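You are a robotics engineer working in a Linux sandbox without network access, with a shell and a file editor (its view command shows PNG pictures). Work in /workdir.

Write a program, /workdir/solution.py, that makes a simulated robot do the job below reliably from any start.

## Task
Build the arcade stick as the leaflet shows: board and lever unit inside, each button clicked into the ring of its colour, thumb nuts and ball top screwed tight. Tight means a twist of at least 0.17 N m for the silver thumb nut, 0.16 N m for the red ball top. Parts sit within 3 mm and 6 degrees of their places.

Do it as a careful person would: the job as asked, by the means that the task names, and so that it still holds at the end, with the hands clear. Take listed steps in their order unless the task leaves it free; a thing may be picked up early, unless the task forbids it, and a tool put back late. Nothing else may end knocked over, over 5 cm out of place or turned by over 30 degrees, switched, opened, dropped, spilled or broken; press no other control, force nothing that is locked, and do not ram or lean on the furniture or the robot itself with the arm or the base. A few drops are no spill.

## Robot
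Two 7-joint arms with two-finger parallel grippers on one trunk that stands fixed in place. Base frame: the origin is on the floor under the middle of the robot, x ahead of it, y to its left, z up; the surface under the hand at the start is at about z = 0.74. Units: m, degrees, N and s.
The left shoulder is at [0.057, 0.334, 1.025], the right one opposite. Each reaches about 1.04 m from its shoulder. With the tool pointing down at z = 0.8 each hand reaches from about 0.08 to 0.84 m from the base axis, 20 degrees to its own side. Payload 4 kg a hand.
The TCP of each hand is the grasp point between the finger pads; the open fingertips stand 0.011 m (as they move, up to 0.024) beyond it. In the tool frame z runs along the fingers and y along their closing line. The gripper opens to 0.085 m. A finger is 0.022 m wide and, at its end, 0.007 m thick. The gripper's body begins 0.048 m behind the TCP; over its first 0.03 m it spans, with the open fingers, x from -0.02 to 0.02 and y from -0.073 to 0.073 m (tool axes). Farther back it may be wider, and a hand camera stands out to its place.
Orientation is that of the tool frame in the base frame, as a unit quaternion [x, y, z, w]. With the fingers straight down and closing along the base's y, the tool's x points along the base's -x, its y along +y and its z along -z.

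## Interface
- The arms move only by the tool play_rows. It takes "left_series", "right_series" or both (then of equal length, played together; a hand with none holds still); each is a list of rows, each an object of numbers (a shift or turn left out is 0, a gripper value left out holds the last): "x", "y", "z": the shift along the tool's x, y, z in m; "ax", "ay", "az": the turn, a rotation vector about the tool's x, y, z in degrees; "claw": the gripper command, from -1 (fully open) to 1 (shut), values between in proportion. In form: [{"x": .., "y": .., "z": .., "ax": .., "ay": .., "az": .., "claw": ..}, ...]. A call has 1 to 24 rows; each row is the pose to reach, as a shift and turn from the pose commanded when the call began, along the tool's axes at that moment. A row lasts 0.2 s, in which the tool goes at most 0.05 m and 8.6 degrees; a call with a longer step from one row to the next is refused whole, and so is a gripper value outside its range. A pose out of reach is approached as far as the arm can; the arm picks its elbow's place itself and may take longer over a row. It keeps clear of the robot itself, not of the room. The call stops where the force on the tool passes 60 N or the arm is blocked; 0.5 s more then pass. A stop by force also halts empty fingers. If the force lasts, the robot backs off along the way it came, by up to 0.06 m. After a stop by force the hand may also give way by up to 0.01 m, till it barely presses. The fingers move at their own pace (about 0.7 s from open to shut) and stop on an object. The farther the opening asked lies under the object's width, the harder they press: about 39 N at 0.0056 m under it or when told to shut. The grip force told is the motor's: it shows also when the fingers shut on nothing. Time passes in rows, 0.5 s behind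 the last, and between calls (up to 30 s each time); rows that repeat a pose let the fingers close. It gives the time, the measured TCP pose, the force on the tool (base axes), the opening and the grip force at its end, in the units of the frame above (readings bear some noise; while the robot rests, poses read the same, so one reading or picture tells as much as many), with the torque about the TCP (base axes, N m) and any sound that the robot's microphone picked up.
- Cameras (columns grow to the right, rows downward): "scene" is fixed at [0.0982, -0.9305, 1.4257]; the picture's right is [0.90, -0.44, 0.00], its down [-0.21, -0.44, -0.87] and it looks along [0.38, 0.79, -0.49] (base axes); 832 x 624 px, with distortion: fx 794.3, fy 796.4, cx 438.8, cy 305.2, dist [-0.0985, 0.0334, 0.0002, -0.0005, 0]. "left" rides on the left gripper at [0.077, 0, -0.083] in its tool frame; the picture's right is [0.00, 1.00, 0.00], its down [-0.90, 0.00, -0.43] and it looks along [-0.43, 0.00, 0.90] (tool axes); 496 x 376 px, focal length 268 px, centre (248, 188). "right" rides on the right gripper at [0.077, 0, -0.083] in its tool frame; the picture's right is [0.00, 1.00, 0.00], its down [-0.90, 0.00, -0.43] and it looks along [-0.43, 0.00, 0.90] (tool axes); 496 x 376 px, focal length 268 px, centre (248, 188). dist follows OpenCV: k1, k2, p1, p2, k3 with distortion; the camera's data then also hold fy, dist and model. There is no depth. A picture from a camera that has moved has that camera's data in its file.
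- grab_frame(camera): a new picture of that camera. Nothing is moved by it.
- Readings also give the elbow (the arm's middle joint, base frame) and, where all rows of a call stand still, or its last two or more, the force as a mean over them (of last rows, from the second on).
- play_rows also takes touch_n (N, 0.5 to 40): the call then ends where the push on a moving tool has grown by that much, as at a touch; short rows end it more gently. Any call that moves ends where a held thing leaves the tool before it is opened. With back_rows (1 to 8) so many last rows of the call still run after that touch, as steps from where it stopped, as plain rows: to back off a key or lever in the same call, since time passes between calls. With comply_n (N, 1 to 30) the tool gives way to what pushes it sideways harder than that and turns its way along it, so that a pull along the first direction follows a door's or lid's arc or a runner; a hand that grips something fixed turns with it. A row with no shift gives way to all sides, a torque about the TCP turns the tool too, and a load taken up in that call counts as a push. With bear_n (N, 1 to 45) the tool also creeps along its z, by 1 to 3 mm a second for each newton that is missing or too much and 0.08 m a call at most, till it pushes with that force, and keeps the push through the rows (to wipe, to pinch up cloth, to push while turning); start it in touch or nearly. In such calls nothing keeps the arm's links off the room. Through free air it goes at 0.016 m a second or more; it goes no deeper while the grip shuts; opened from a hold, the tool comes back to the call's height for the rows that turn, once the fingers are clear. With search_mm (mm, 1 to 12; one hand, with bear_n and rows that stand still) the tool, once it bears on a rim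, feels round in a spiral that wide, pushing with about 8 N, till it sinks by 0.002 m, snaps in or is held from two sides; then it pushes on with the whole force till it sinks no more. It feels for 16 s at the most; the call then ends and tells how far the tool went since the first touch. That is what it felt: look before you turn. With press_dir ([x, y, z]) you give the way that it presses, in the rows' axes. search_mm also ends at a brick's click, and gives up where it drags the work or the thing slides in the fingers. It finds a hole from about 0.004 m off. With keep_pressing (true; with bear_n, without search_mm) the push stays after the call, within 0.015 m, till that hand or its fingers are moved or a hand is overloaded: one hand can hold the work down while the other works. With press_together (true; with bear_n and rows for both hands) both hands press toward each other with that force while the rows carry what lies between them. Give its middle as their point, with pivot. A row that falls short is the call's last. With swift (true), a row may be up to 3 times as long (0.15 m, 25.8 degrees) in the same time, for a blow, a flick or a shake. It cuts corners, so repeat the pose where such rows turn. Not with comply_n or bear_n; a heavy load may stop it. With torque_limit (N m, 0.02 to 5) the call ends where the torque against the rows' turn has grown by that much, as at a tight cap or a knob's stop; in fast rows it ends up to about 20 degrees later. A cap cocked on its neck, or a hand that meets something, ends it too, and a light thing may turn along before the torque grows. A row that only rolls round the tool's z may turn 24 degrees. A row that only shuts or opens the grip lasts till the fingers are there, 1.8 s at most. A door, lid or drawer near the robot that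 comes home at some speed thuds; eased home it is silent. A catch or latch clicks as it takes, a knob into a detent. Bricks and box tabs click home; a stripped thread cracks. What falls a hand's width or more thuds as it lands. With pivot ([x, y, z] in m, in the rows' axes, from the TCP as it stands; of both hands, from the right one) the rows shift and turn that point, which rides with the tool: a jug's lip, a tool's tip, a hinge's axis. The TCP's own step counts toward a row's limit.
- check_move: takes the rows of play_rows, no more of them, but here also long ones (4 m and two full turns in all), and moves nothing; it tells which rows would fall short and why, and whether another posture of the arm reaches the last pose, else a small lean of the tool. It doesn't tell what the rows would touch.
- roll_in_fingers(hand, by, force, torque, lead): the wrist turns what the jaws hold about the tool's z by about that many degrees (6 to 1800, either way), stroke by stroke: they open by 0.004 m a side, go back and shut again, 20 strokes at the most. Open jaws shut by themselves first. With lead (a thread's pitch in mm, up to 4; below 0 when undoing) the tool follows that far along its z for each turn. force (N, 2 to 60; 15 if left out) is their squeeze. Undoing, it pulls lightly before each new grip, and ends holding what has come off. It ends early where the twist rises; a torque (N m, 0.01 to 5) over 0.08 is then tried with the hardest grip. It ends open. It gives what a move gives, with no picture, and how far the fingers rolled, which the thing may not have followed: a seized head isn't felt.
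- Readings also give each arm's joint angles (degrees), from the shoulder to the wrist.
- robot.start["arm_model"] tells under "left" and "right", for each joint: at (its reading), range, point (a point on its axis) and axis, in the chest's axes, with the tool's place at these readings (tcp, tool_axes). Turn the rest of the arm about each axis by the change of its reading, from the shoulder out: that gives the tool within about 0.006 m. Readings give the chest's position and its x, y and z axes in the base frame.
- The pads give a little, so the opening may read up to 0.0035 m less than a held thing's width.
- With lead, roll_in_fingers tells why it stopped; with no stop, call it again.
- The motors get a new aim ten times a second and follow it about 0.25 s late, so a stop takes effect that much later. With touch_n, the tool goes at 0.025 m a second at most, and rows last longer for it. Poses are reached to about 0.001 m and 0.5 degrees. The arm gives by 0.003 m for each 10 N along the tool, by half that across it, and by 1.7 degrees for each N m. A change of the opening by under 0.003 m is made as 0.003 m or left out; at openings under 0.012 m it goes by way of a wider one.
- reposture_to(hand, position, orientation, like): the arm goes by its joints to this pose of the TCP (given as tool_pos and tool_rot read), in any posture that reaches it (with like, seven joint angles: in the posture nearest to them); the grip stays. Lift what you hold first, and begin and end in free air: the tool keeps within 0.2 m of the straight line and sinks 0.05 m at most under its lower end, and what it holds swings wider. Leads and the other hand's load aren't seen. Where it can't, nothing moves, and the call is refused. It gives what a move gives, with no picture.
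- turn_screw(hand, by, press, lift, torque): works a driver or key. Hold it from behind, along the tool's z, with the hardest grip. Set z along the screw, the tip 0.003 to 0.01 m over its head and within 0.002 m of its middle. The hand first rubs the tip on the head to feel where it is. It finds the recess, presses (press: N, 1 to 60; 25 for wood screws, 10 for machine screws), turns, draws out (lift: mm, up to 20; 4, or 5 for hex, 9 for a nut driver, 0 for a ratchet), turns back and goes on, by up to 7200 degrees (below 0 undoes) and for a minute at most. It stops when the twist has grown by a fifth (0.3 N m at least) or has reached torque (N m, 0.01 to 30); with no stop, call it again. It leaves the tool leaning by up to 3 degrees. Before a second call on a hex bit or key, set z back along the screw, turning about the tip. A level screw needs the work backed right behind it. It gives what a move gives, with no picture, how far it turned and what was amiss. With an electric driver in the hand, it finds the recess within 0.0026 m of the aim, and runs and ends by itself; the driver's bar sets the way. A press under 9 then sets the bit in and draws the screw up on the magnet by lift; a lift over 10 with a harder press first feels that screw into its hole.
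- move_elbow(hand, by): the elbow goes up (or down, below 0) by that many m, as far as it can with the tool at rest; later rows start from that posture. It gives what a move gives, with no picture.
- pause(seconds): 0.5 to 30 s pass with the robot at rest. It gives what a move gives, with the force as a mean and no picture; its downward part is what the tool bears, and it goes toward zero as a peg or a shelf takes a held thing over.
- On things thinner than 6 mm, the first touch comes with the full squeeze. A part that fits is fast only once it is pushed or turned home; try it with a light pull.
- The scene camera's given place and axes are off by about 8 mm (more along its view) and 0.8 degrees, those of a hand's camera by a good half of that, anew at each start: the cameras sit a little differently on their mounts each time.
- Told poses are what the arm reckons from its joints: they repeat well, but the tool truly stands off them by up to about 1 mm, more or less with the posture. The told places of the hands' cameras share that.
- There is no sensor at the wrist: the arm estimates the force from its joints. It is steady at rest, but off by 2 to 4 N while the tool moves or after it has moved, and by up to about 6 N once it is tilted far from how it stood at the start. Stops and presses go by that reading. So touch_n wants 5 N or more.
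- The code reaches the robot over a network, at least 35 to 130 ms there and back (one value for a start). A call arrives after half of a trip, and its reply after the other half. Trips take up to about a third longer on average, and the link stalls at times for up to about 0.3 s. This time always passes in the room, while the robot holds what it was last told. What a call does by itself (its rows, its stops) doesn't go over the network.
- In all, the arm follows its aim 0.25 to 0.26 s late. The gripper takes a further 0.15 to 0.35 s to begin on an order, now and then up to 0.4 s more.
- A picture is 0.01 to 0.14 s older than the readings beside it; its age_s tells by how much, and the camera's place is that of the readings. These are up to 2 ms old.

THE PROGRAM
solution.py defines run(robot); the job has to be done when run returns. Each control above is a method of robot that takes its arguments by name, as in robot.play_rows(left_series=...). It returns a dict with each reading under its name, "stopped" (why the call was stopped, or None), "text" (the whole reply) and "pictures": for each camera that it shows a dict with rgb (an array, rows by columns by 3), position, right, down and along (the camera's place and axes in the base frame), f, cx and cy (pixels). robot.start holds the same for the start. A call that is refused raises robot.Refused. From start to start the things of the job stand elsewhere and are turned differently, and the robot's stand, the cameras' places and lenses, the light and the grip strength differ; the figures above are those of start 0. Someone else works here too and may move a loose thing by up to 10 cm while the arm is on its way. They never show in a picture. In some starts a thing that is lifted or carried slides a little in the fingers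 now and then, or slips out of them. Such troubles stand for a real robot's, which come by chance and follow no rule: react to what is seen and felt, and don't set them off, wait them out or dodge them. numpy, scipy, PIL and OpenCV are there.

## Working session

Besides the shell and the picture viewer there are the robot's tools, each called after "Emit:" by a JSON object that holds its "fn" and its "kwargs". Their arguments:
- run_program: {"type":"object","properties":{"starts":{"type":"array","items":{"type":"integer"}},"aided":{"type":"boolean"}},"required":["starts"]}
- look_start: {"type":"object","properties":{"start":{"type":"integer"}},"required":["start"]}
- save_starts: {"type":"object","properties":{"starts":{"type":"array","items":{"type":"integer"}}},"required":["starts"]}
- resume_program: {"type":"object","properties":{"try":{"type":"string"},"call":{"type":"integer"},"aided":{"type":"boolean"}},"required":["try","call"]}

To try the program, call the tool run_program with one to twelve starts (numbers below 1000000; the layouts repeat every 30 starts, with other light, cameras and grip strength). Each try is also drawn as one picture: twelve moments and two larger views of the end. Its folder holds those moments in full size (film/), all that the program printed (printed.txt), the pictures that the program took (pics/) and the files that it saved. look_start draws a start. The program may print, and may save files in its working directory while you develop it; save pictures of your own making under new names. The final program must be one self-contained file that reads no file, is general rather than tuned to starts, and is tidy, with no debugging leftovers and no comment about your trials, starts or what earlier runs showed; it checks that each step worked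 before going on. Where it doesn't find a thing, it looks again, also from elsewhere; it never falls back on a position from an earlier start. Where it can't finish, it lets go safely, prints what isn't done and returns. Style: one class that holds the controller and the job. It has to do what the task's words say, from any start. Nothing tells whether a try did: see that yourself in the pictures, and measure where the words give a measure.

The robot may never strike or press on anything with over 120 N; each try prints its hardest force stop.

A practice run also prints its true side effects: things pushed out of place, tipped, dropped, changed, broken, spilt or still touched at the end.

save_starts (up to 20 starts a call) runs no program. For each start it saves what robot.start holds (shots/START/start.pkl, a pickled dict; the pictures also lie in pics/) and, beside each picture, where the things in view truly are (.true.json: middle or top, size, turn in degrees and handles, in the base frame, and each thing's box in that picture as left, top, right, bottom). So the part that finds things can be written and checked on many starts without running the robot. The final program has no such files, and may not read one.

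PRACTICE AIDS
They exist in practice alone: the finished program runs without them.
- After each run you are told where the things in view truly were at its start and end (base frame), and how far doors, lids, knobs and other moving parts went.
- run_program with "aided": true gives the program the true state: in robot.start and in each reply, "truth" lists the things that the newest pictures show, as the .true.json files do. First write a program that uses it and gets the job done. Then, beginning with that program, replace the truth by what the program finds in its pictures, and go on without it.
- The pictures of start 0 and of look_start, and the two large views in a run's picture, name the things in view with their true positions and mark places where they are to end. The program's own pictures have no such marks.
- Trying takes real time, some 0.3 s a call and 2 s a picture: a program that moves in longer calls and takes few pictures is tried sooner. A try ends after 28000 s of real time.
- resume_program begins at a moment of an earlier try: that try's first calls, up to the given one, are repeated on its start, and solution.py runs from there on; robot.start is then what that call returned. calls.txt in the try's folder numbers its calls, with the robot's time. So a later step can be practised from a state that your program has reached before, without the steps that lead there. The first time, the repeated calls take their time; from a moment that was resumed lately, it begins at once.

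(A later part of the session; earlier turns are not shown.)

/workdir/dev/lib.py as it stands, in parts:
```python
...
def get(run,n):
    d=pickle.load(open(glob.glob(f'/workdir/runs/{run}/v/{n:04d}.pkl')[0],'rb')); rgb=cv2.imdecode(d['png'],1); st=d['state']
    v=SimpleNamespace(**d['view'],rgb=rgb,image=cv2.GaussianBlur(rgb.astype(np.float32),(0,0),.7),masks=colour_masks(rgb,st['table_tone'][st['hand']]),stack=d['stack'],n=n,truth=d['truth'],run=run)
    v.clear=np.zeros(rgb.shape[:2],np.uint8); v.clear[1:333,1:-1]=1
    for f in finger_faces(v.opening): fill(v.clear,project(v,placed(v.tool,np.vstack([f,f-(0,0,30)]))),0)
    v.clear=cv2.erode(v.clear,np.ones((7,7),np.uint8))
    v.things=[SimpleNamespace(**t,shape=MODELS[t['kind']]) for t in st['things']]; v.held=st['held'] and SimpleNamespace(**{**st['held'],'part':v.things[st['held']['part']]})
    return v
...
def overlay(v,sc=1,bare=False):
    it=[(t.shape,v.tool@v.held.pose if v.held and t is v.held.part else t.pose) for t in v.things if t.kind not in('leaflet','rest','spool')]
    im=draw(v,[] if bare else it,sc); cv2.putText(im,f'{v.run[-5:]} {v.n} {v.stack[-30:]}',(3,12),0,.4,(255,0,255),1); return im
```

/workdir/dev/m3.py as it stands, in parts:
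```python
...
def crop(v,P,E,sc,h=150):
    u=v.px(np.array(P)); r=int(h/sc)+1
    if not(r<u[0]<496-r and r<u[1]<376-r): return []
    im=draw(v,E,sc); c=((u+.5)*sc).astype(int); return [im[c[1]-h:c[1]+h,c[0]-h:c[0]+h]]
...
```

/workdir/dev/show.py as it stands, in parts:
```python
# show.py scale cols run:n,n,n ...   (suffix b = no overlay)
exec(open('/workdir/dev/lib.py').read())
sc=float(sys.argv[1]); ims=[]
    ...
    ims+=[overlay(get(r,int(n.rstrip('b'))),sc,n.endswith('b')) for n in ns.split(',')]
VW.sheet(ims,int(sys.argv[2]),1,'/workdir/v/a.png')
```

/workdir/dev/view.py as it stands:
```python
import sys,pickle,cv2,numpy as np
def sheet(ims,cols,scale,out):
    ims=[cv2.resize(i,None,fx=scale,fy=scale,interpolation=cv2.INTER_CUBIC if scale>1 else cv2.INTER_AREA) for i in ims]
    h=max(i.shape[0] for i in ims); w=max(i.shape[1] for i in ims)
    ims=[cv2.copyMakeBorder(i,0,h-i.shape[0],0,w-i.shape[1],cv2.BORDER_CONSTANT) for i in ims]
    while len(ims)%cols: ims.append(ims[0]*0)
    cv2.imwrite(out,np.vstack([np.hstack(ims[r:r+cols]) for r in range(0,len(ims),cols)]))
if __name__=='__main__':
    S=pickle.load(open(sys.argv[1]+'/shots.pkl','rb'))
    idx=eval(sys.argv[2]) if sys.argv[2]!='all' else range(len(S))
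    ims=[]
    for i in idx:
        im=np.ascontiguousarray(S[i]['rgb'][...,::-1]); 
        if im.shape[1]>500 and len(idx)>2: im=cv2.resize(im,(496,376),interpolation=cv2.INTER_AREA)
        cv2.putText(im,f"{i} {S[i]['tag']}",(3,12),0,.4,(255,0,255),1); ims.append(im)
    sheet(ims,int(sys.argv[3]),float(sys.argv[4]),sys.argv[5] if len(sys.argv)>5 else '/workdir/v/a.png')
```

```bash
cd /workdir && cat > lg <<'E'
#!/bin/bash
# lg run from to [grep]
awk -v a=$2 -v b=$3 '$1>=a && $1<=b' /workdir/runs/${1/_/_start}/log.txt | sed 's/place\///; s/fetch\///; s/  */ /g; s/\[ /[/g; s/ \]/]/g; s/insert\/ease_in/ease/; s/take_hold/take/; s/hold_has_kept/held/; s/set_fingers/fing/; s/screw_tight/screw/; s/ r \[-\?0\. -\?0\. -\?0\.\]//' | grep -E "${4:-.}" | cut -c1-${W:-170}
E
chmod +x lg; grep STEP runs/021_start0/log.txt; ./lg 021_0 85 200 'FIT|ease|draw' ; ./lg 021_0 120 200 'screw/(roll|twist)' | awk '{print $1,$2,$4,$5,$8,$9,$16,$17,$18,$20,$23,$24,$25,$26,$27,$28}' | sed 's/screw.//' | paste - - 
```

```text
24 44s STEP 0 board case (48, 14, 15) real 66
45 85s STEP 1 lever case (-78, -8, 10.3) real 107
67 115s STEP 2 panel case (0, 0, 51.6) real 143
116 183s STEP 3 nut panel (-123, 78, 5.4) real 222
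210 375s STEP 7 white button panel (-8, 68, -15.0) real 651
231 406s STEP 9 red button panel (-8, 6, -15.0) real 686
252 433s STEP 17 cover panel (-78, -8, 0) real 719
306 525s STEP 18 washer cover (0, 0, 5.0) real 825
88 144s FIT check_seat d [0.24 -0.12 0.1] r [0.01 -0.01 0.07] at [662.76 244.99 791.73] yaw -95.25 n 800 sup 0.96
89 148s l draw_case_near/bring_over/take/travel 13 [531.1 320.8 880.] y170 l0 e [-0.3 0.3 0.9] F [0.8 0.3 0.3] Tz 0.26 w47.2 g0 J-24
91 151s l draw_case_near/bring_over/take/travel 5 [531.4 320.3 814.5] y170 l0 e [-0. -0.3 0.4] F [0.8 0.6 0.6] Tz 0.07 w47.2 g0 J-28
92 151s FIT draw_case_near/bring_over/take/confirm d [0.02 0.05 0.] at [531.47 320.67 740.] yaw -0.00 n 76 sup 0.71
93 152s l draw_case_near/bring_over/take/move 1 [530.7 320.7 807.6] y170 l0 e [-0.8 0. 0.5] F [2.6 0.2 -0.1] Tz 0.23 w47.2 g0 J-29
94 154s l draw_case_near/bring_over/take/move 6 [531.4 321. 779.4] y170 l0 e [-0.1 0.3 0.3] F [0.4 -0.4 -0.5] Tz 0.19 w47.2 g0 J-30
95 155s l draw_case_near/bring_over/take/fing 1 [531.4 321. 779.4] y170 l0 e [-0.1 0.3 0.3] F [0.5 -0.2 -0.6] Tz 0.18 w33.1 g38 J-30
96 155s FIT draw_case_near/bring_over/take/held d [-0.24 -0.24 0.] at [-0.03 0.14 39.4] yaw 170.02 n 66 sup 0.77
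97 157s l draw_case_near/bring_over/set_down/travel/rise/move 2 [530.8 320.7 827.] y170 l0 e [-0.7 0. 0.5] F [-0.1 0.5 -0.6] Tz 0.0 w33.1 g38 J-28
98 158s l draw_case_near/bring_over/set_down/travel 3 [499.5 319.9 804.8] y170 l0 e [-0.6 -0.1 0.4] F [-0.4 0.3 -0.4] Tz 0.15 w33.1 g38 J-31
99 160s l draw_case_near/bring_over/set_down/move 7 [499.9 320.5 780.1] y170 l0 e [-0.2 0.5 0.] F [-0.4 -0.1 -2.6] Tz 0.19 w33.1 g38 J-33
100 161s l draw_case_near/bring_over/set_down/let_go/fing 1 [499.9 320.4 780.1] y170 l0 e [-0.2 0.4 0.] F [-0.4 0. -2.5] Tz 0.21 w42.5 g0 J-33
101 162s l draw_case_near/bring_over/set_down/let_go/rise/move 2 [500.3 320. 820.9] y170 l0 e [0.2 -0. 0.8] F [0.8 0.8 -1.1] Tz -0.02 w42.5 g0 J-30
102 164s l draw_case_near/take/travel/rise/move 3 [499.9 320.1 907.8] y170 l0 e [-0.2 0.1 0.9] F [2.3 -0.4 -0.8] Tz -0.05 w42.5 g0 J-24
103 167s l draw_case_near/take/travel 13 [649.7 254.5 906.4] y85 l0 e [-0.4 0.3 -0.5] F [0.9 1.2 0.6] Tz 0.03 w32.4 g0 J58
104 167s FIT draw_case_near/take/confirm d [0.19 -0.02 0.] r [0. 0. 0.02] at [662.95 244.97 791.62] yaw -95.24 n 740 sup 0.97
105 169s l draw_case_near/take/travel 5 [650.6 253.9 842.1] y85 l0 e [0.4 -0.3 0.2] F [0.7 -0.5 -0.8] Tz 0.21 w32.4 g0 J55
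106 169s FIT draw_case_near/take/confirm d [-0.11 0.15 0.] r [0. 0. -0.03] at [662.84 245.13 791.62] yaw -95.27 n 579 sup 0.88
107 171s l draw_case_near/take/move 1 [649.7 254.5 835.1] y85 l0 e [-0.4 0.2 0.2] F [1.1 0.4 -0.8] Tz 0.08 w32.4 g0 J54
108 172s l draw_case_near/take/move 6 [650.9 255. 806.4] y85 l0 e [0.8 0.7 -0.5] F [1.4 -0.4 -0.2] Tz 0.3 w32.4 g0 J54
109 174s l draw_case_near/take/fing 1 [650.4 255. 806.6] y85 l0 e [0.3 0.7 -0.3] F [0.8 -0.1 0.1] Tz 0.29 w8.6 g39 J54
110 174s FIT draw_case_near/take/held d [0.09 -0.33 -0.26] r [0.11 0.04 -0.1] at [8.84 -13.61 14.69] yaw 179.97 n 419 sup 0.81
111 176s l draw_case_near/move 5 [640.1 258. 808.4] y85 l1 e [6.5 -2. 1.5] F [14.7 -3.4 -0.1] Tz 0.09 w8.6 g39 J52
112 178s l draw_case_near/let_go/fing 1 [639.9 258.7 807.2] y85 l1 e [-0.2 0.7 -1.2] F [0.4 1. -0.6] Tz 0.11 w27.4 g0 J52
113 179s l draw_case_near/let_go/rise/move 2 [634.7 260.3 847.3] y85 l0 e [-5.4 2.3 -1.1] F [1. 0.3 -2.4] Tz 0.01 w27.4 g0 J54
114 181s l draw_case_near/travel/rise/move 3 [634.6 260.2 907.1] y85 l0 e [-0.1 -0.1 -0.2] F [-0.2 -0.7 -1.2] Tz 0.0 w27.4 g0 J56
115 183s l draw_case_near/travel 3 [634.6 260.4 906.7] y85 l0 e [-0.1 0.1 -0.6] F [-0.3 -0.8 -1.2] Tz 0.0 w85.3 g0 J56
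116 183s FIT draw_case_near/confirm d [6.29 -2.21 0.] r [-0. -0. 0.26] at [652.56 248.6 791.62] yaw -95.01 n 817 sup 0.98
120 188s FIT take/confirm d [0.14 0.27 0.] at [678.95 69.66 740.] yaw -0.00 n 84 sup 0.95
124 192s FIT take/held d [0.07 0.86 0.] at [-0.12 0.01 27.4] yaw 89.92 n 50 sup 1.00
127 197s FIT insert/held d [0.37 0.22 0.] at [0.25 0.23 27.4] yaw 89.92 n 50 sup 0.98
127 197s FIT insert/confirm d [0.15 -0.47 0.06] r [-0. 0. 0.12] at [652.71 248.12 791.68] yaw -94.89 n 250 sup 0.93
128 198s l ease/move 1 [740.5 364.3 846.5] y115 l0 e [-0.5 0. -1.] F [0.7 -0.8 0.5] Tz 0.07 w23.0 g38 J50
129 200s l ease/move 3 [740.3 364.3 835.5] y115 l0 e [-0.7 0. -0.5] F [0.9 1.7 -0.5] Tz 0.05 w23.0 g38 J50
130 204s l ease 21 [741.4 363.8 832.5] y115 l0 e [0.4 -0.5 -0.5] F [1.5 0.2 -0.7] Tz 0.15 w23.0 g38 J50
131 205s l ease/move 2 [741.7 363.7 829.1] y115 l0 e [0.7 -0.6 0.1] F [2.7 -0.5 0.7] Tz 0.26 w23.0 g37 J50
132 205s FIT insert/held d [-0.28 0. 0.] at [-0.03 0.23 27.4] yaw 89.92 n 50 sup 0.94
133 208s roll 4 828.9] y33 [2.6 0.2 -0.5] 0.08 J130     	135 215s roll 13 828.2] y-27 [1.5 -0.3 -0.4] 0.04 J-135     
137 223s roll 13 827.8] y33 [2.6 -1.8 -1.] -0.07 J134     	139 230s roll 13 828.4] y-27 [-0.2 1.2 -0.6] 0.08 J-134     
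141 238s roll 13 827.3] y33 [2.6 -2.1 -0.6] 0.17 J132     	143 245s roll 13 826.9] y-27 [0.9 1.4 -1.1] 0.21 J-134     
145 253s roll 13 825.9] y33 [-2.1 -3.4 -0.2] 0.03 J132     	147 260s roll 13 826.3] y-27 [1.1 0.2 -1.1] 0.13 J-134     
149 267s roll 13 825.2] y33 [-1. -2. 0.] 0.16 J134     	151 274s roll 13 826.1] y-27 [-0.4 0.7 -0.7] 0.15 J-132     
153 283s roll 13 824.8] y32 [0.5 -3.7 -0.4] 0.02 J132     	155 290s roll 13 824.7] y-27 [0.8 0.5 -0.1] 0.11 J-131     
157 297s roll 13 824.2] y33 [-0.2 -2.6 -0.2] 0.1 J132     	159 304s roll 13 824.1] y-27 [0.2 1.6 -0.1] 0.12 J-132     
161 312s roll 13 823.1] y33 [0.7 -0.2 0.5] 0.0 J132 STOP stopped in row 13	163 315s roll 4 823.5] y124 [0.5 0.5 -0.9] 0.09 J62     
164 316s twist 2 822.9] y124 [0.5 0.5 -1.] 0.07 J62     	166 319s roll 1 823.1] y116 [2.5 2.5 0.7] 0.52 J69     
167 320s twist 2 823.1] y116 [3.3 3.1 0.6] 0.33 J69     	168 321s roll 1 823.] y108 [4.6 2.9 -0.1] 0.27 J76     
169 322s twist 2 823.] y108 [4.2 2.9 -0.1] 0.17 J77     	170 323s roll 1 822.8] y100 [3.3 1.5 -0.3] 0.26 J84     
171 324s twist 2 822.8] y100 [4.1 1. -0.2] 0.11 J84     	172 325s roll 1 823.1] y92 [3. 0.8 0.4] 0.22 J92     
173 326s twist 2 823.1] y92 [2.9 1.7 0.4] 0.08 J92     	174 327s roll 1 823.1] y84 [3.2 1.6 0.9] 0.39 J99     
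175 328s twist 2 823.1] y84 [4.7 1.3 0.1] 0.3 J99     	176 329s roll 1 823.] y76 [4.9 -0.5 -0.2] 0.39 J106     
177 330s twist 2 823.] y76 [5.8 -0.4 -0.2] 0.25 J106     	178 331s roll 1 823.] y68 [3. -0.7 0.] 0.63 J113     
179 332s twist 2 823.] y68 [3. -1. 0.] 0.43 J114     	180 333s roll 1 822.9] y60 [1.9 1. -1.2] 0.45 J121     
181 334s twist 2 822.9] y60 [1. 1.3 -1.2] 0.22 J121     	182 335s roll 1 822.9] y52 [0. -0.6 0.] 0.23 J128     
183 336s twist 2 822.9] y52 [-1.1 -0.7 0.] 0.04 J128     	184 337s roll 1 823.] y44 [1.3 4.1 0.5] 0.32 J136     
185 338s twist 2 823.] y44 [2.3 4.9 0.3] 0.14 J136     	186 339s roll 1 822.8] y33 [1.6 1.9 -0.9] 0.03 J146     
188 346s roll 13 823.2] y-27 [1.2 1.9 0.9] 0.14 J-131     	190 350s roll 13 823.2] y-68 [1.7 0.4 0.2] 0.06 J-98 STOP stopped in row 3
192 352s roll 2 823.5] y-27 [1.5 1.3 -0.9] 0.07 J-132     	193 354s twist 2 823.5] y-27 [1.4 1.3 -0.9] 0.07 J-131     
195 357s roll 1 823.3] y-34 [-0.2 0.5 1.4] 0.46 J-124     	196 358s twist 2 823.3] y-35 [0.1 1.3 0.6] 0.37 J-124     
197 359s roll 1 823.1] y-43 [0.6 0.6 3.7] 0.42 J-116     	198 360s twist 2 823.1] y-43 [1.3 1.6 2.6] 0.28 J-116     
199 361s roll 1 822.8] y-51 [2. 1.2 2.2] 0.33 J-108     	200 362s twist 2 822.8] y-51 [2. 1.5 1.2] 0.26 J-108     
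```

```bash
cd /workdir && ./lg 021_0 200 326 'FIT|ease|heard|click_in [0-9]'; ./lg 021_34 255 390 'FIT.*(held|insert)|ease|PRINT'
```

```text
215 384s FIT take/confirm d [0.13 0.15 0.] at [702.75 -180.31 740.] yaw -0.00 n 76 sup 0.84
219 388s FIT take/held d [-0.31 0.53 0.] at [-8.17 0.36 39.48] yaw 141.68 n 62 sup 0.74
222 394s FIT insert/held d [0.12 0.12 0.] at [-8.05 0.48 39.48] yaw 141.68 n 62 sup 0.66
222 394s FIT insert/confirm d [-0.01 0.24 0.51] r [-0. -0. -0.11] at [652.7 248.37 792.2] yaw -95.00 n 206 sup 0.88
223 396s l ease/move 1 [715.5 251.3 848.6] y175 l20 e [0.2 0.1 -0.5] F [1.7 0.5 -0.9] Tz 0.24 w26.6 g38 J24
224 397s l ease/move 3 [715.5 250.8 837.6] y175 l20 e [0.2 -0.4 0.] F [1.5 -0.9 1.7] Tz 0.46 w26.6 g38 J24
225 398s l ease/move 4 [715.3 251.2 827.7] y175 l20 e [-0. -0. -0.4] F [1.2 0.1 -0.4] Tz 0.33 w26.6 g38 J25
226 398s FIT insert/held d [0.21 0.5 0.] at [-7.84 0.98 39.48] yaw 141.68 n 63 sup 0.60
230 405s l click_in 8 [722.1 250.8 831.] y175 l0 e [0.9 0.3 -4.3] F [-12.5 2.8 35.9] Tz 0.22 w0.0 g29 J8 heard: snap
236 412s FIT take/confirm d [0.13 -0.16 0.] at [499.99 320.27 740.] yaw -0.00 n 76 sup 0.70
240 417s FIT take/held d [-0.08 0.28 0.] at [0.49 0.19 38.5] yaw -179.77 n 64 sup 0.69
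243 422s FIT insert/held d [-0.11 -0.09 0.] at [0.38 0.1 38.5] yaw -179.77 n 64 sup 0.58
243 422s FIT insert/confirm d [-0.02 0.29 0.08] r [-0. 0. 0.06] at [652.68 248.66 792.28] yaw -94.93 n 741 sup 0.96
244 423s l ease/move 1 [658.4 256.3 847.8] y175 l0 e [-0.6 0.1 0.] F [1. 0.7 0.2] Tz 0.09 w32.4 g38 J10
245 424s l ease/move 3 [658.3 256.9 835.3] y176 l0 e [-0.7 0.7 -1.] F [1. 0.8 0.1] Tz 0.29 w32.4 g38 J10
246 426s l ease/move 4 [658.3 256.9 826.4] y176 l0 e [-0.7 0.7 -0.4] F [0.2 1. 0.3] Tz 0.16 w32.4 g38 J11
247 426s FIT insert/held d [0.14 0.62 0.] at [0.52 0.72 38.5] yaw -179.77 n 62 sup 0.58
251 432s l click_in 8 [658.6 256.6 830.9] y175 l0 e [-0.4 0.4 -4.4] F [-13.7 2.1 34.9] Tz 0.23 w0.0 g29 J11 heard: snap
257 439s FIT take/confirm d [-0.4 -0.01 0.] at [523.73 12.26 740.] yaw -0.00 n 50 sup 1.00
261 443s FIT take/held d [-0.07 0.28 0.] at [-0.46 0.04 40.2] yaw 140.27 n 20 sup 1.00
264 448s FIT insert/held d [-0.09 0.09 0.] at [-0.56 0.13 40.2] yaw 140.27 n 20 sup 0.95
264 448s FIT insert/confirm d [-0.04 0.04 -0.11] r [0. 0. 0.01] at [652.64 248.69 792.17] yaw -94.92 n 792 sup 0.92
265 449s l ease/move 1 [651.4 327.6 883.] y-174 l0 e [-0.5 0.3 0.2] F [1.5 0.1 0.5] Tz 0.11 w14.0 g27 J7
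266 450s l ease/move 3 [651.5 327.1 871.9] y-174 l0 e [-0.4 -0.2 0.6] F [0.9 1.4 -0.3] Tz 0.18 w14.0 g27 J8
267 455s l ease 21 [651.8 326.5 868.8] y-174 l0 e [-0.1 -0.8 0.5] F [0.3 0.9 -0.1] Tz 0.05 w14.0 g27 J8
268 457s l ease/move 12 [651.2 327. 861.4] y-174 l0 e [-0.7 -0.3 27.] F [1.4 -0.1 1.] Tz 0.35 w14.0 g27 J8 STOP stopped in row 6 (left hand): the force on the tool change
271 460s FIT insert/held d [0.02 0.35 0.] at [-0.53 0.48 40.2] yaw 140.27 n 19 sup 1.00
271 460s FIT insert/confirm d [0.1 -0.06 -0.14] at [652.74 248.63 792.04] yaw -94.92 n 796 sup 0.93
272 461s l ease/move 1 [651.8 328.1 882.3] y-175 l0 e [-0.1 0.5 -0.3] F [2.4 0.1 -1.7] Tz 0.1 w14.0 g27 J8
273 462s l ease/move 3 [652.3 328. 870.6] y-175 l0 e [0.4 0.4 -0.5] F [1.2 0.6 0.6] Tz 0.3 w14.0 g27 J8
274 467s l ease 21 [652.7 329.1 869.4] y-175 l0 e [-0.1 -0.6 -0.2] F [-0.2 -1.8 -0.4] Tz 0.1 w14.0 g27 J8
275 472s l ease 20 [652.6 327.7 867.8] y-175 l0 e [0.7 0.1 -0.3] F [-0.4 0.8 -0.5] Tz 0.26 w14.0 g27 J8
276 473s l ease/move 12 [652.6 327.9 861.3] y-175 l0 e [0.7 0.3 27.1] F [0.8 0.4 1.8] Tz 0.23 w14.0 g27 J8 STOP stopped in row 5 (left hand): the force on the tool change
292 502s FIT take/confirm d [-0.16 -0.22 0.] at [524.56 11.32 740.] yaw -0.00 n 50 sup 1.00
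296 507s FIT take/held d [0.24 0.05 0.] at [0.46 0.19 40.1] yaw -109.95 n 20 sup 1.00
299 512s FIT insert/held d [0.39 -0.32 0.] at [0.85 -0.13 40.1] yaw -109.95 n 19 sup 0.89
299 512s FIT insert/confirm d [-0. 0.07 -0.13] r [0. 0. 0.02] at [652.73 248.7 791.91] yaw -94.89 n 283 sup 0.98
300 513s l ease/move 1 [651.6 326.3 883.] y-84 l0 e [-0.1 0.1 0.6] F [0.2 0.6 0.7] Tz 0.02 w14.0 g26 J-74
301 514s l ease/move 3 [651.7 326.4 870.3] y-84 l0 e [0. 0.2 -0.6] F [1.3 0.7 0.6] Tz 0.31 w14.0 g27 J-74
302 519s l ease 21 [651.7 326.1 867.8] y-84 l0 e [0. -0.1 -0.1] F [0.9 0.6 0.2] Tz 0.09 w14.0 g27 J-73
303 522s l ease/move 12 [651.7 325.8 834.2] y-84 l0 e [0. -0.4 0.2] F [2.7 1.2 1.2] Tz 0.25 w14.0 g26 J-72
304 522s FIT insert/held d [-0.08 0.26 0.] at [0.77 0.13 40.1] yaw -109.95 n 20 sup 0.60
310 531s FIT take/confirm d [-0.14 0.05 0.] at [688.33 -16.36 753.] yaw -0.00 n 34 sup 0.88
314 536s FIT take/held d [-0.35 0.7 0.] at [-0.62 0.46 20.36] yaw -180.00 n 22 sup 0.68
317 540s FIT insert/held d [0.29 0.02 0.] at [-0.32 0.48 20.36] yaw -180.00 n 23 sup 0.52
317 540s FIT insert/confirm d [0.2 -0.29 0.31] r [-0. 0. -0.01] at [652.93 248.41 792.22] yaw -94.90 n 478 sup 0.97
318 541s l ease/move 1 [650.3 326.3 853.] y-155 l5 e [0.2 -0.3 -0.] F [2.6 -0.9 -0.5] Tz 0.18 w38.2 g38 J-10
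319 543s l ease/move 3 [649.6 326.1 841.2] y-155 l5 e [-0.5 -0.5 -0.3] F [1.5 0.5 0.8] Tz 0.19 w38.2 g38 J-10
320 548s l ease 21 [650.4 325.9 840.3] y-155 l5 e [0.3 -0.7 1.8] F [0.2 -0.3 3.8] Tz 0.09 w38.2 g38 J-10
321 549s l ease/move 6 [650.5 326.1 839.1] y-155 l6 e [0.4 -0.5 16.6] F [2.4 1.1 -1.9] Tz 0.03 w38.2 g38 J-10 STOP stopped in row 4 (left hand): the force on the tool cha
324 551s FIT insert/held d [-2.53 -0.42 0.] at [-2.85 0.06 20.36] yaw -180.00 n 24 sup 0.33
266 414s FIT take/held d [0.02 0.4 0.] at [0.41 0.29 40.4] yaw 59.90 n 21 sup 1.00
269 417s FIT insert/held d [2.52 1.11 0.] at [2.94 1.4 40.4] yaw 59.90 n 26 sup 0.46
269 417s PRINT Trying again: the cover slid in the fingers.
288 445s FIT take/held d [-0.29 0.27 0.] at [-0.15 0.43 41.] yaw -119.90 n 21 sup 1.00
291 449s FIT insert/held d [-0.03 -0.43 0.] at [-0.18 -0. 41.] yaw -119.90 n 20 sup 1.00
291 449s FIT insert/confirm d [-0.19 -0.22 -0.02] r [0. 0. -0.03] at [586.32 115.95 791.95] yaw 90.59 n 654 sup 0.94
292 450s l ease/move 1 [595.3 37.9 883.5] y-129 l0 e [0.1 -0.2 0.1] F [-0.7 1.5 -1.1] Tz 0.19 w13.9 g49 J-58
293 451s l ease/move 3 [594.8 37.9 871.4] y-129 l0 e [-0.4 -0.2 -0.5] F [-1.2 0.9 0.3] Tz 0.22 w13.9 g49 J-58
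294 456s l ease 21 [595.5 38. 869.2] y-129 l0 e [0.3 -0.1 0.3] F [-0.6 -0.2 0.2] Tz 0.17 w13.9 g49 J-58
295 458s l ease/move 12 [595.4 38.2 861.8] y-129 l0 e [0.2 0.1 26.8] F [-1.1 0.3 0.8] Tz 0.03 w13.9 g49 J-58 STOP stopped in row 6 (left hand): the force on the tool chan
298 460s FIT insert/held d [0.32 0.1 0.] at [0.14 0.1 41.] yaw -119.90 n 20 sup 1.00
298 460s FIT insert/confirm d [0.02 -0.05 0.06] at [586.34 115.89 792.01] yaw 90.59 n 655 sup 0.95
299 461s l ease/move 1 [594.6 37.5 882.8] y-129 l0 e [-0.3 -0.4 -0.6] F [-0.7 0.6 0.5] Tz 0.07 w13.9 g49 J-59
300 462s l ease/move 3 [594.8 37.8 871.1] y-129 l0 e [-0.1 -0.1 -0.8] F [-1.4 -1.2 -0.1] Tz 0.08 w13.9 g49 J-58
301 467s l ease 21 [595.7 40.1 870.9] y-129 l0 e [-0.1 0.1 0.5] F [-1.1 0.3 -0.3] Tz 0.04 w13.9 g48 J-58
302 472s l ease 20 [594.9 37.7 869.] y-129 l0 e [-0. -0.2 0.1] F [-0.3 0.8 1.5] Tz 0.04 w13.9 g49 J-58
303 474s l ease/move 12 [595.1 37.4 834.4] y-129 l0 e [0.2 -0.5 -0.6] F [0.6 -1.4 0.9] Tz 0.24 w13.9 g49 J-57
304 474s FIT insert/held d [1.76 0.41 0.] at [1.89 0.51 41.] yaw -119.90 n 23 sup 0.74
304 474s PRINT Trying again: the cover does not go into its place.
325 507s FIT take/held d [0.27 0.08 0.] at [0.35 -0.04 41.3] yaw -120.25 n 22 sup 1.00
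328 511s FIT insert/held d [-0.75 -0.11 0.] at [-0.39 -0.15 41.3] yaw -120.25 n 19 sup 1.00
328 511s FIT insert/confirm d [-0.18 0.06 -0.13] r [0. 0. -0.02] at [586.16 115.96 791.89] yaw 90.57 n 548 sup 0.94
329 512s l ease/move 1 [596.3 38. 884.7] y-110 l0 e [1.1 -0.4 1.1] F [-1.5 -1. 0.] Tz -0.18 w13.9 g32 J-76
330 513s l ease/move 3 [595.5 38.8 872.2] y-110 l0 e [0.3 0.4 0.1] F [-1.2 -1.1 1.4] Tz 0.14 w13.9 g33 J-76
331 518s l ease 21 [595.6 38.5 869.1] y-110 l0 e [0.4 0.1 0.] F [-0.7 -0.3 0.6] Tz 0.13 w13.9 g32 J-76
332 520s l ease/move 12 [595.6 38.4 861.9] y-110 l0 e [0.4 -0. 26.7] F [-0.8 0.4 1.1] Tz 0.31 w13.9 g32 J-76 STOP stopped in row 6 (left hand): the force on the tool chan
335 522s FIT insert/held d [0.31 -0.08 0.] at [-0.08 -0.23 41.3] yaw -120.25 n 20 sup 0.95
335 522s FIT insert/confirm d [0.03 0.03 0.02] at [586.2 115.99 791.91] yaw 90.57 n 549 sup 0.95
336 523s l ease/move 1 [594.9 38.2 884.] y-110 l0 e [-0.3 0.1 0.4] F [-1. -0.3 -0.1] Tz 0.08 w13.9 g32 J-77
337 524s l ease/move 3 [595.4 37.9 871.8] y-110 l0 e [0.2 -0.2 -0.3] F [-1.2 0.3 -0.1] Tz -0.01 w13.9 g32 J-77
338 529s l ease 21 [596.3 39.6 870.] y-110 l0 e [0.2 -0.6 -0.6] F [-1.3 -1. 0.2] Tz -0.01 w13.9 g33 J-76
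339 534s l ease 20 [595.1 37.8 869.6] y-110 l0 e [-0.1 -0.3 0.5] F [-1.2 0.3 -0.6] Tz 0.33 w13.9 g33 J-76
340 537s l ease/move 12 [595.3 37.5 834.6] y-110 l0 e [0.1 -0.6 -0.6] F [0. -0.9 0.5] Tz 0.09 w13.9 g32 J-75
341 537s FIT insert/held d [1.79 0.53 0.] at [1.72 0.3 41.3] yaw -120.25 n 22 sup 0.59
341 537s PRINT Trying again: the cover does not go into its place.
362 570s FIT take/held d [-0.07 -0.05 0.] at [-0.16 -0.18 40.1] yaw -119.90 n 19 sup 1.00
365 574s FIT insert/held d [0.12 0.14 0.] at [-0.04 -0.04 40.1] yaw -119.90 n 19 sup 1.00
365 574s FIT insert/confirm d [0.04 0.11 -0.02] r [0. 0. 0.03] at [586.24 116.1 791.9] yaw 90.60 n 648 sup 0.95
366 575s l ease/move 1 [595.4 37.6 882.6] y-130 l0 e [0.4 -0.6 0.2] F [-0.5 0. -0.1] Tz -0.05 w13.9 g35 J-59
367 576s l ease/move 3 [594.8 38.1 870.1] y-129 l0 e [-0.2 -0.1 -0.8] F [-0.3 -0.9 0.2] Tz 0.19 w13.9 g35 J-58
368 581s l ease 21 [595.2 37.7 867.9] y-129 l0 e [0.2 -0.5 0.] F [-1.1 -0.1 0.] Tz -0.11 w13.9 g35 J-58
369 584s l ease/move 12 [594.9 37.8 833.4] y-130 l0 e [-0.1 -0.4 -0.6] F [0.6 -1.3 -0.8] Tz 0.18 w13.9 g35 J-57
370 584s FIT insert/held d [-0.03 -0.11 0.] at [-0.07 -0.15 40.1] yaw -119.90 n 18 sup 0.67
380 596s FIT take/held d [-0.09 0.16 0.] at [0.21 -0.12 19.44] yaw 140.50 n 21 sup 0.57
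383 600s FIT insert/held d [-0.35 0.1 0.] at [-0.13 -0.02 19.44] yaw 140.50 n 22 sup 0.73
383 600s FIT insert/confirm d [0.1 0.16 0.2] r [0. 0. 0.02] at [586.34 116.26 792.1] yaw 90.62 n 389 sup 0.97
384 601s l ease/move 1 [592.1 40.3 851.8] y151 l10 e [-0.3 0.4 0.] F [0.2 0.5 -0.9] Tz 0.21 w36.3 g47 J20
385 602s l ease/move 3 [592.7 39.9 839.9] y151 l10 e [0.3 -0. -0.4] F [-0.3 0.7 -0.6] Tz 0.03 w36.3 g47 J20
386 607s l ease 21 [592.4 39.2 837.6] y151 l10 e [0. -0.7 0.3] F [-0.3 1.4 0.3] Tz 0.04 w36.3 g47 J20
387 609s l ease/move 6 [592.8 39.7 821.9] y151 l10 e [0.4 -0.2 0.6] F [-0.7 -1.2 1.4] Tz 0.34 w36.3 g47 J20
388 609s FIT insert/held d [2.26 -1.61 0.] at [2.13 -1.63 19.44] yaw 140.50 n 21 sup 0.38
388 609s PRINT Trying again: the washer sits askew in the fingers.
```

```bash
cd /workdir && grep -h heard runs/021_start{0,34}/log.txt | sed 's/.*heard/heard/' | sort | uniq -c; ./lg 021_34 100 215 'screw/roll 1 |screw.*STOP' | sed 's/.*Tz/Tz/' | cut -c1-40 | paste - - - -; cat > dev/crop.py <<'E'
# crop.py scale cols gamma x0,y0,x1,y1 run:n,n
exec(open('/workdir/dev/lib.py').read())
sc=float(sys.argv[1]); g=float(sys.argv[3]); x0,y0,x1,y1=[int(int(k)*sc) for k in sys.argv[4].split(',')]; ims=[]
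for a in sys.argv[5:]:
    r,ns=a.split(':'); r=r.replace('_','_start')
    for n in ns.split(','):
        v=get(r,int(n.rstrip('b'))); v.rgb=np.uint8(255*(v.rgb/255)**g); im=overlay(v,sc,n.endswith('b'))[y0:y1,x0:x1].copy(); cv2.putText(im,f'{r[-2:]} {n}',(3,12),0,.4,(255,0,255),1); ims.append(im)
VW.sheet(ims,int(sys.argv[2]),1,'/workdir/v/a.png')
E
python dev/crop.py 2.2 5 .6 180,150,316,290 021_0:127b,261b,264b,304b,314b,317b,324b 021_34:269b,304b,380b,383b,388b,411b,416b,430b
```

```text
      4 heard: snap
Tz 0.2 w24.8 g48 J-71 STOP stopped in ro	Tz 0.07 w24.5 g48 J-103	Tz 0.14 w24.5 g47 J-95	Tz 0.05 w24.5 g48 J-87
Tz 0.26 w24.5 g48 J-80	Tz -0.12 w24.5 g48 J-73	Tz 0.11 w24.5 g48 J-65	Tz 0.26 w23.2 g43 J-58
Tz 0.01 w23.2 g43 J-51	Tz 0.07 w23.2 g43 J-43	Tz 0.11 w23.2 g43 J-36	Tz 0.11 w24.5 g46 J-86 STOP stopped in r
Tz 0.35 w24.5 g48 J-108	Tz 0.34 w24.8 g48 J-101	Tz 0.31 w24.8 g49 J-94	Tz 0.22 w24.8 g49 J-86
Tz 0.01 w23.9 g47 J-78	Tz 0.29 w23.2 g43 J-72	Tz 0.51 w23.6 g44 J-65	Tz 0.75 w23.9 g45 J-58
Tz 0.69 w24.5 g49 J-51			
```

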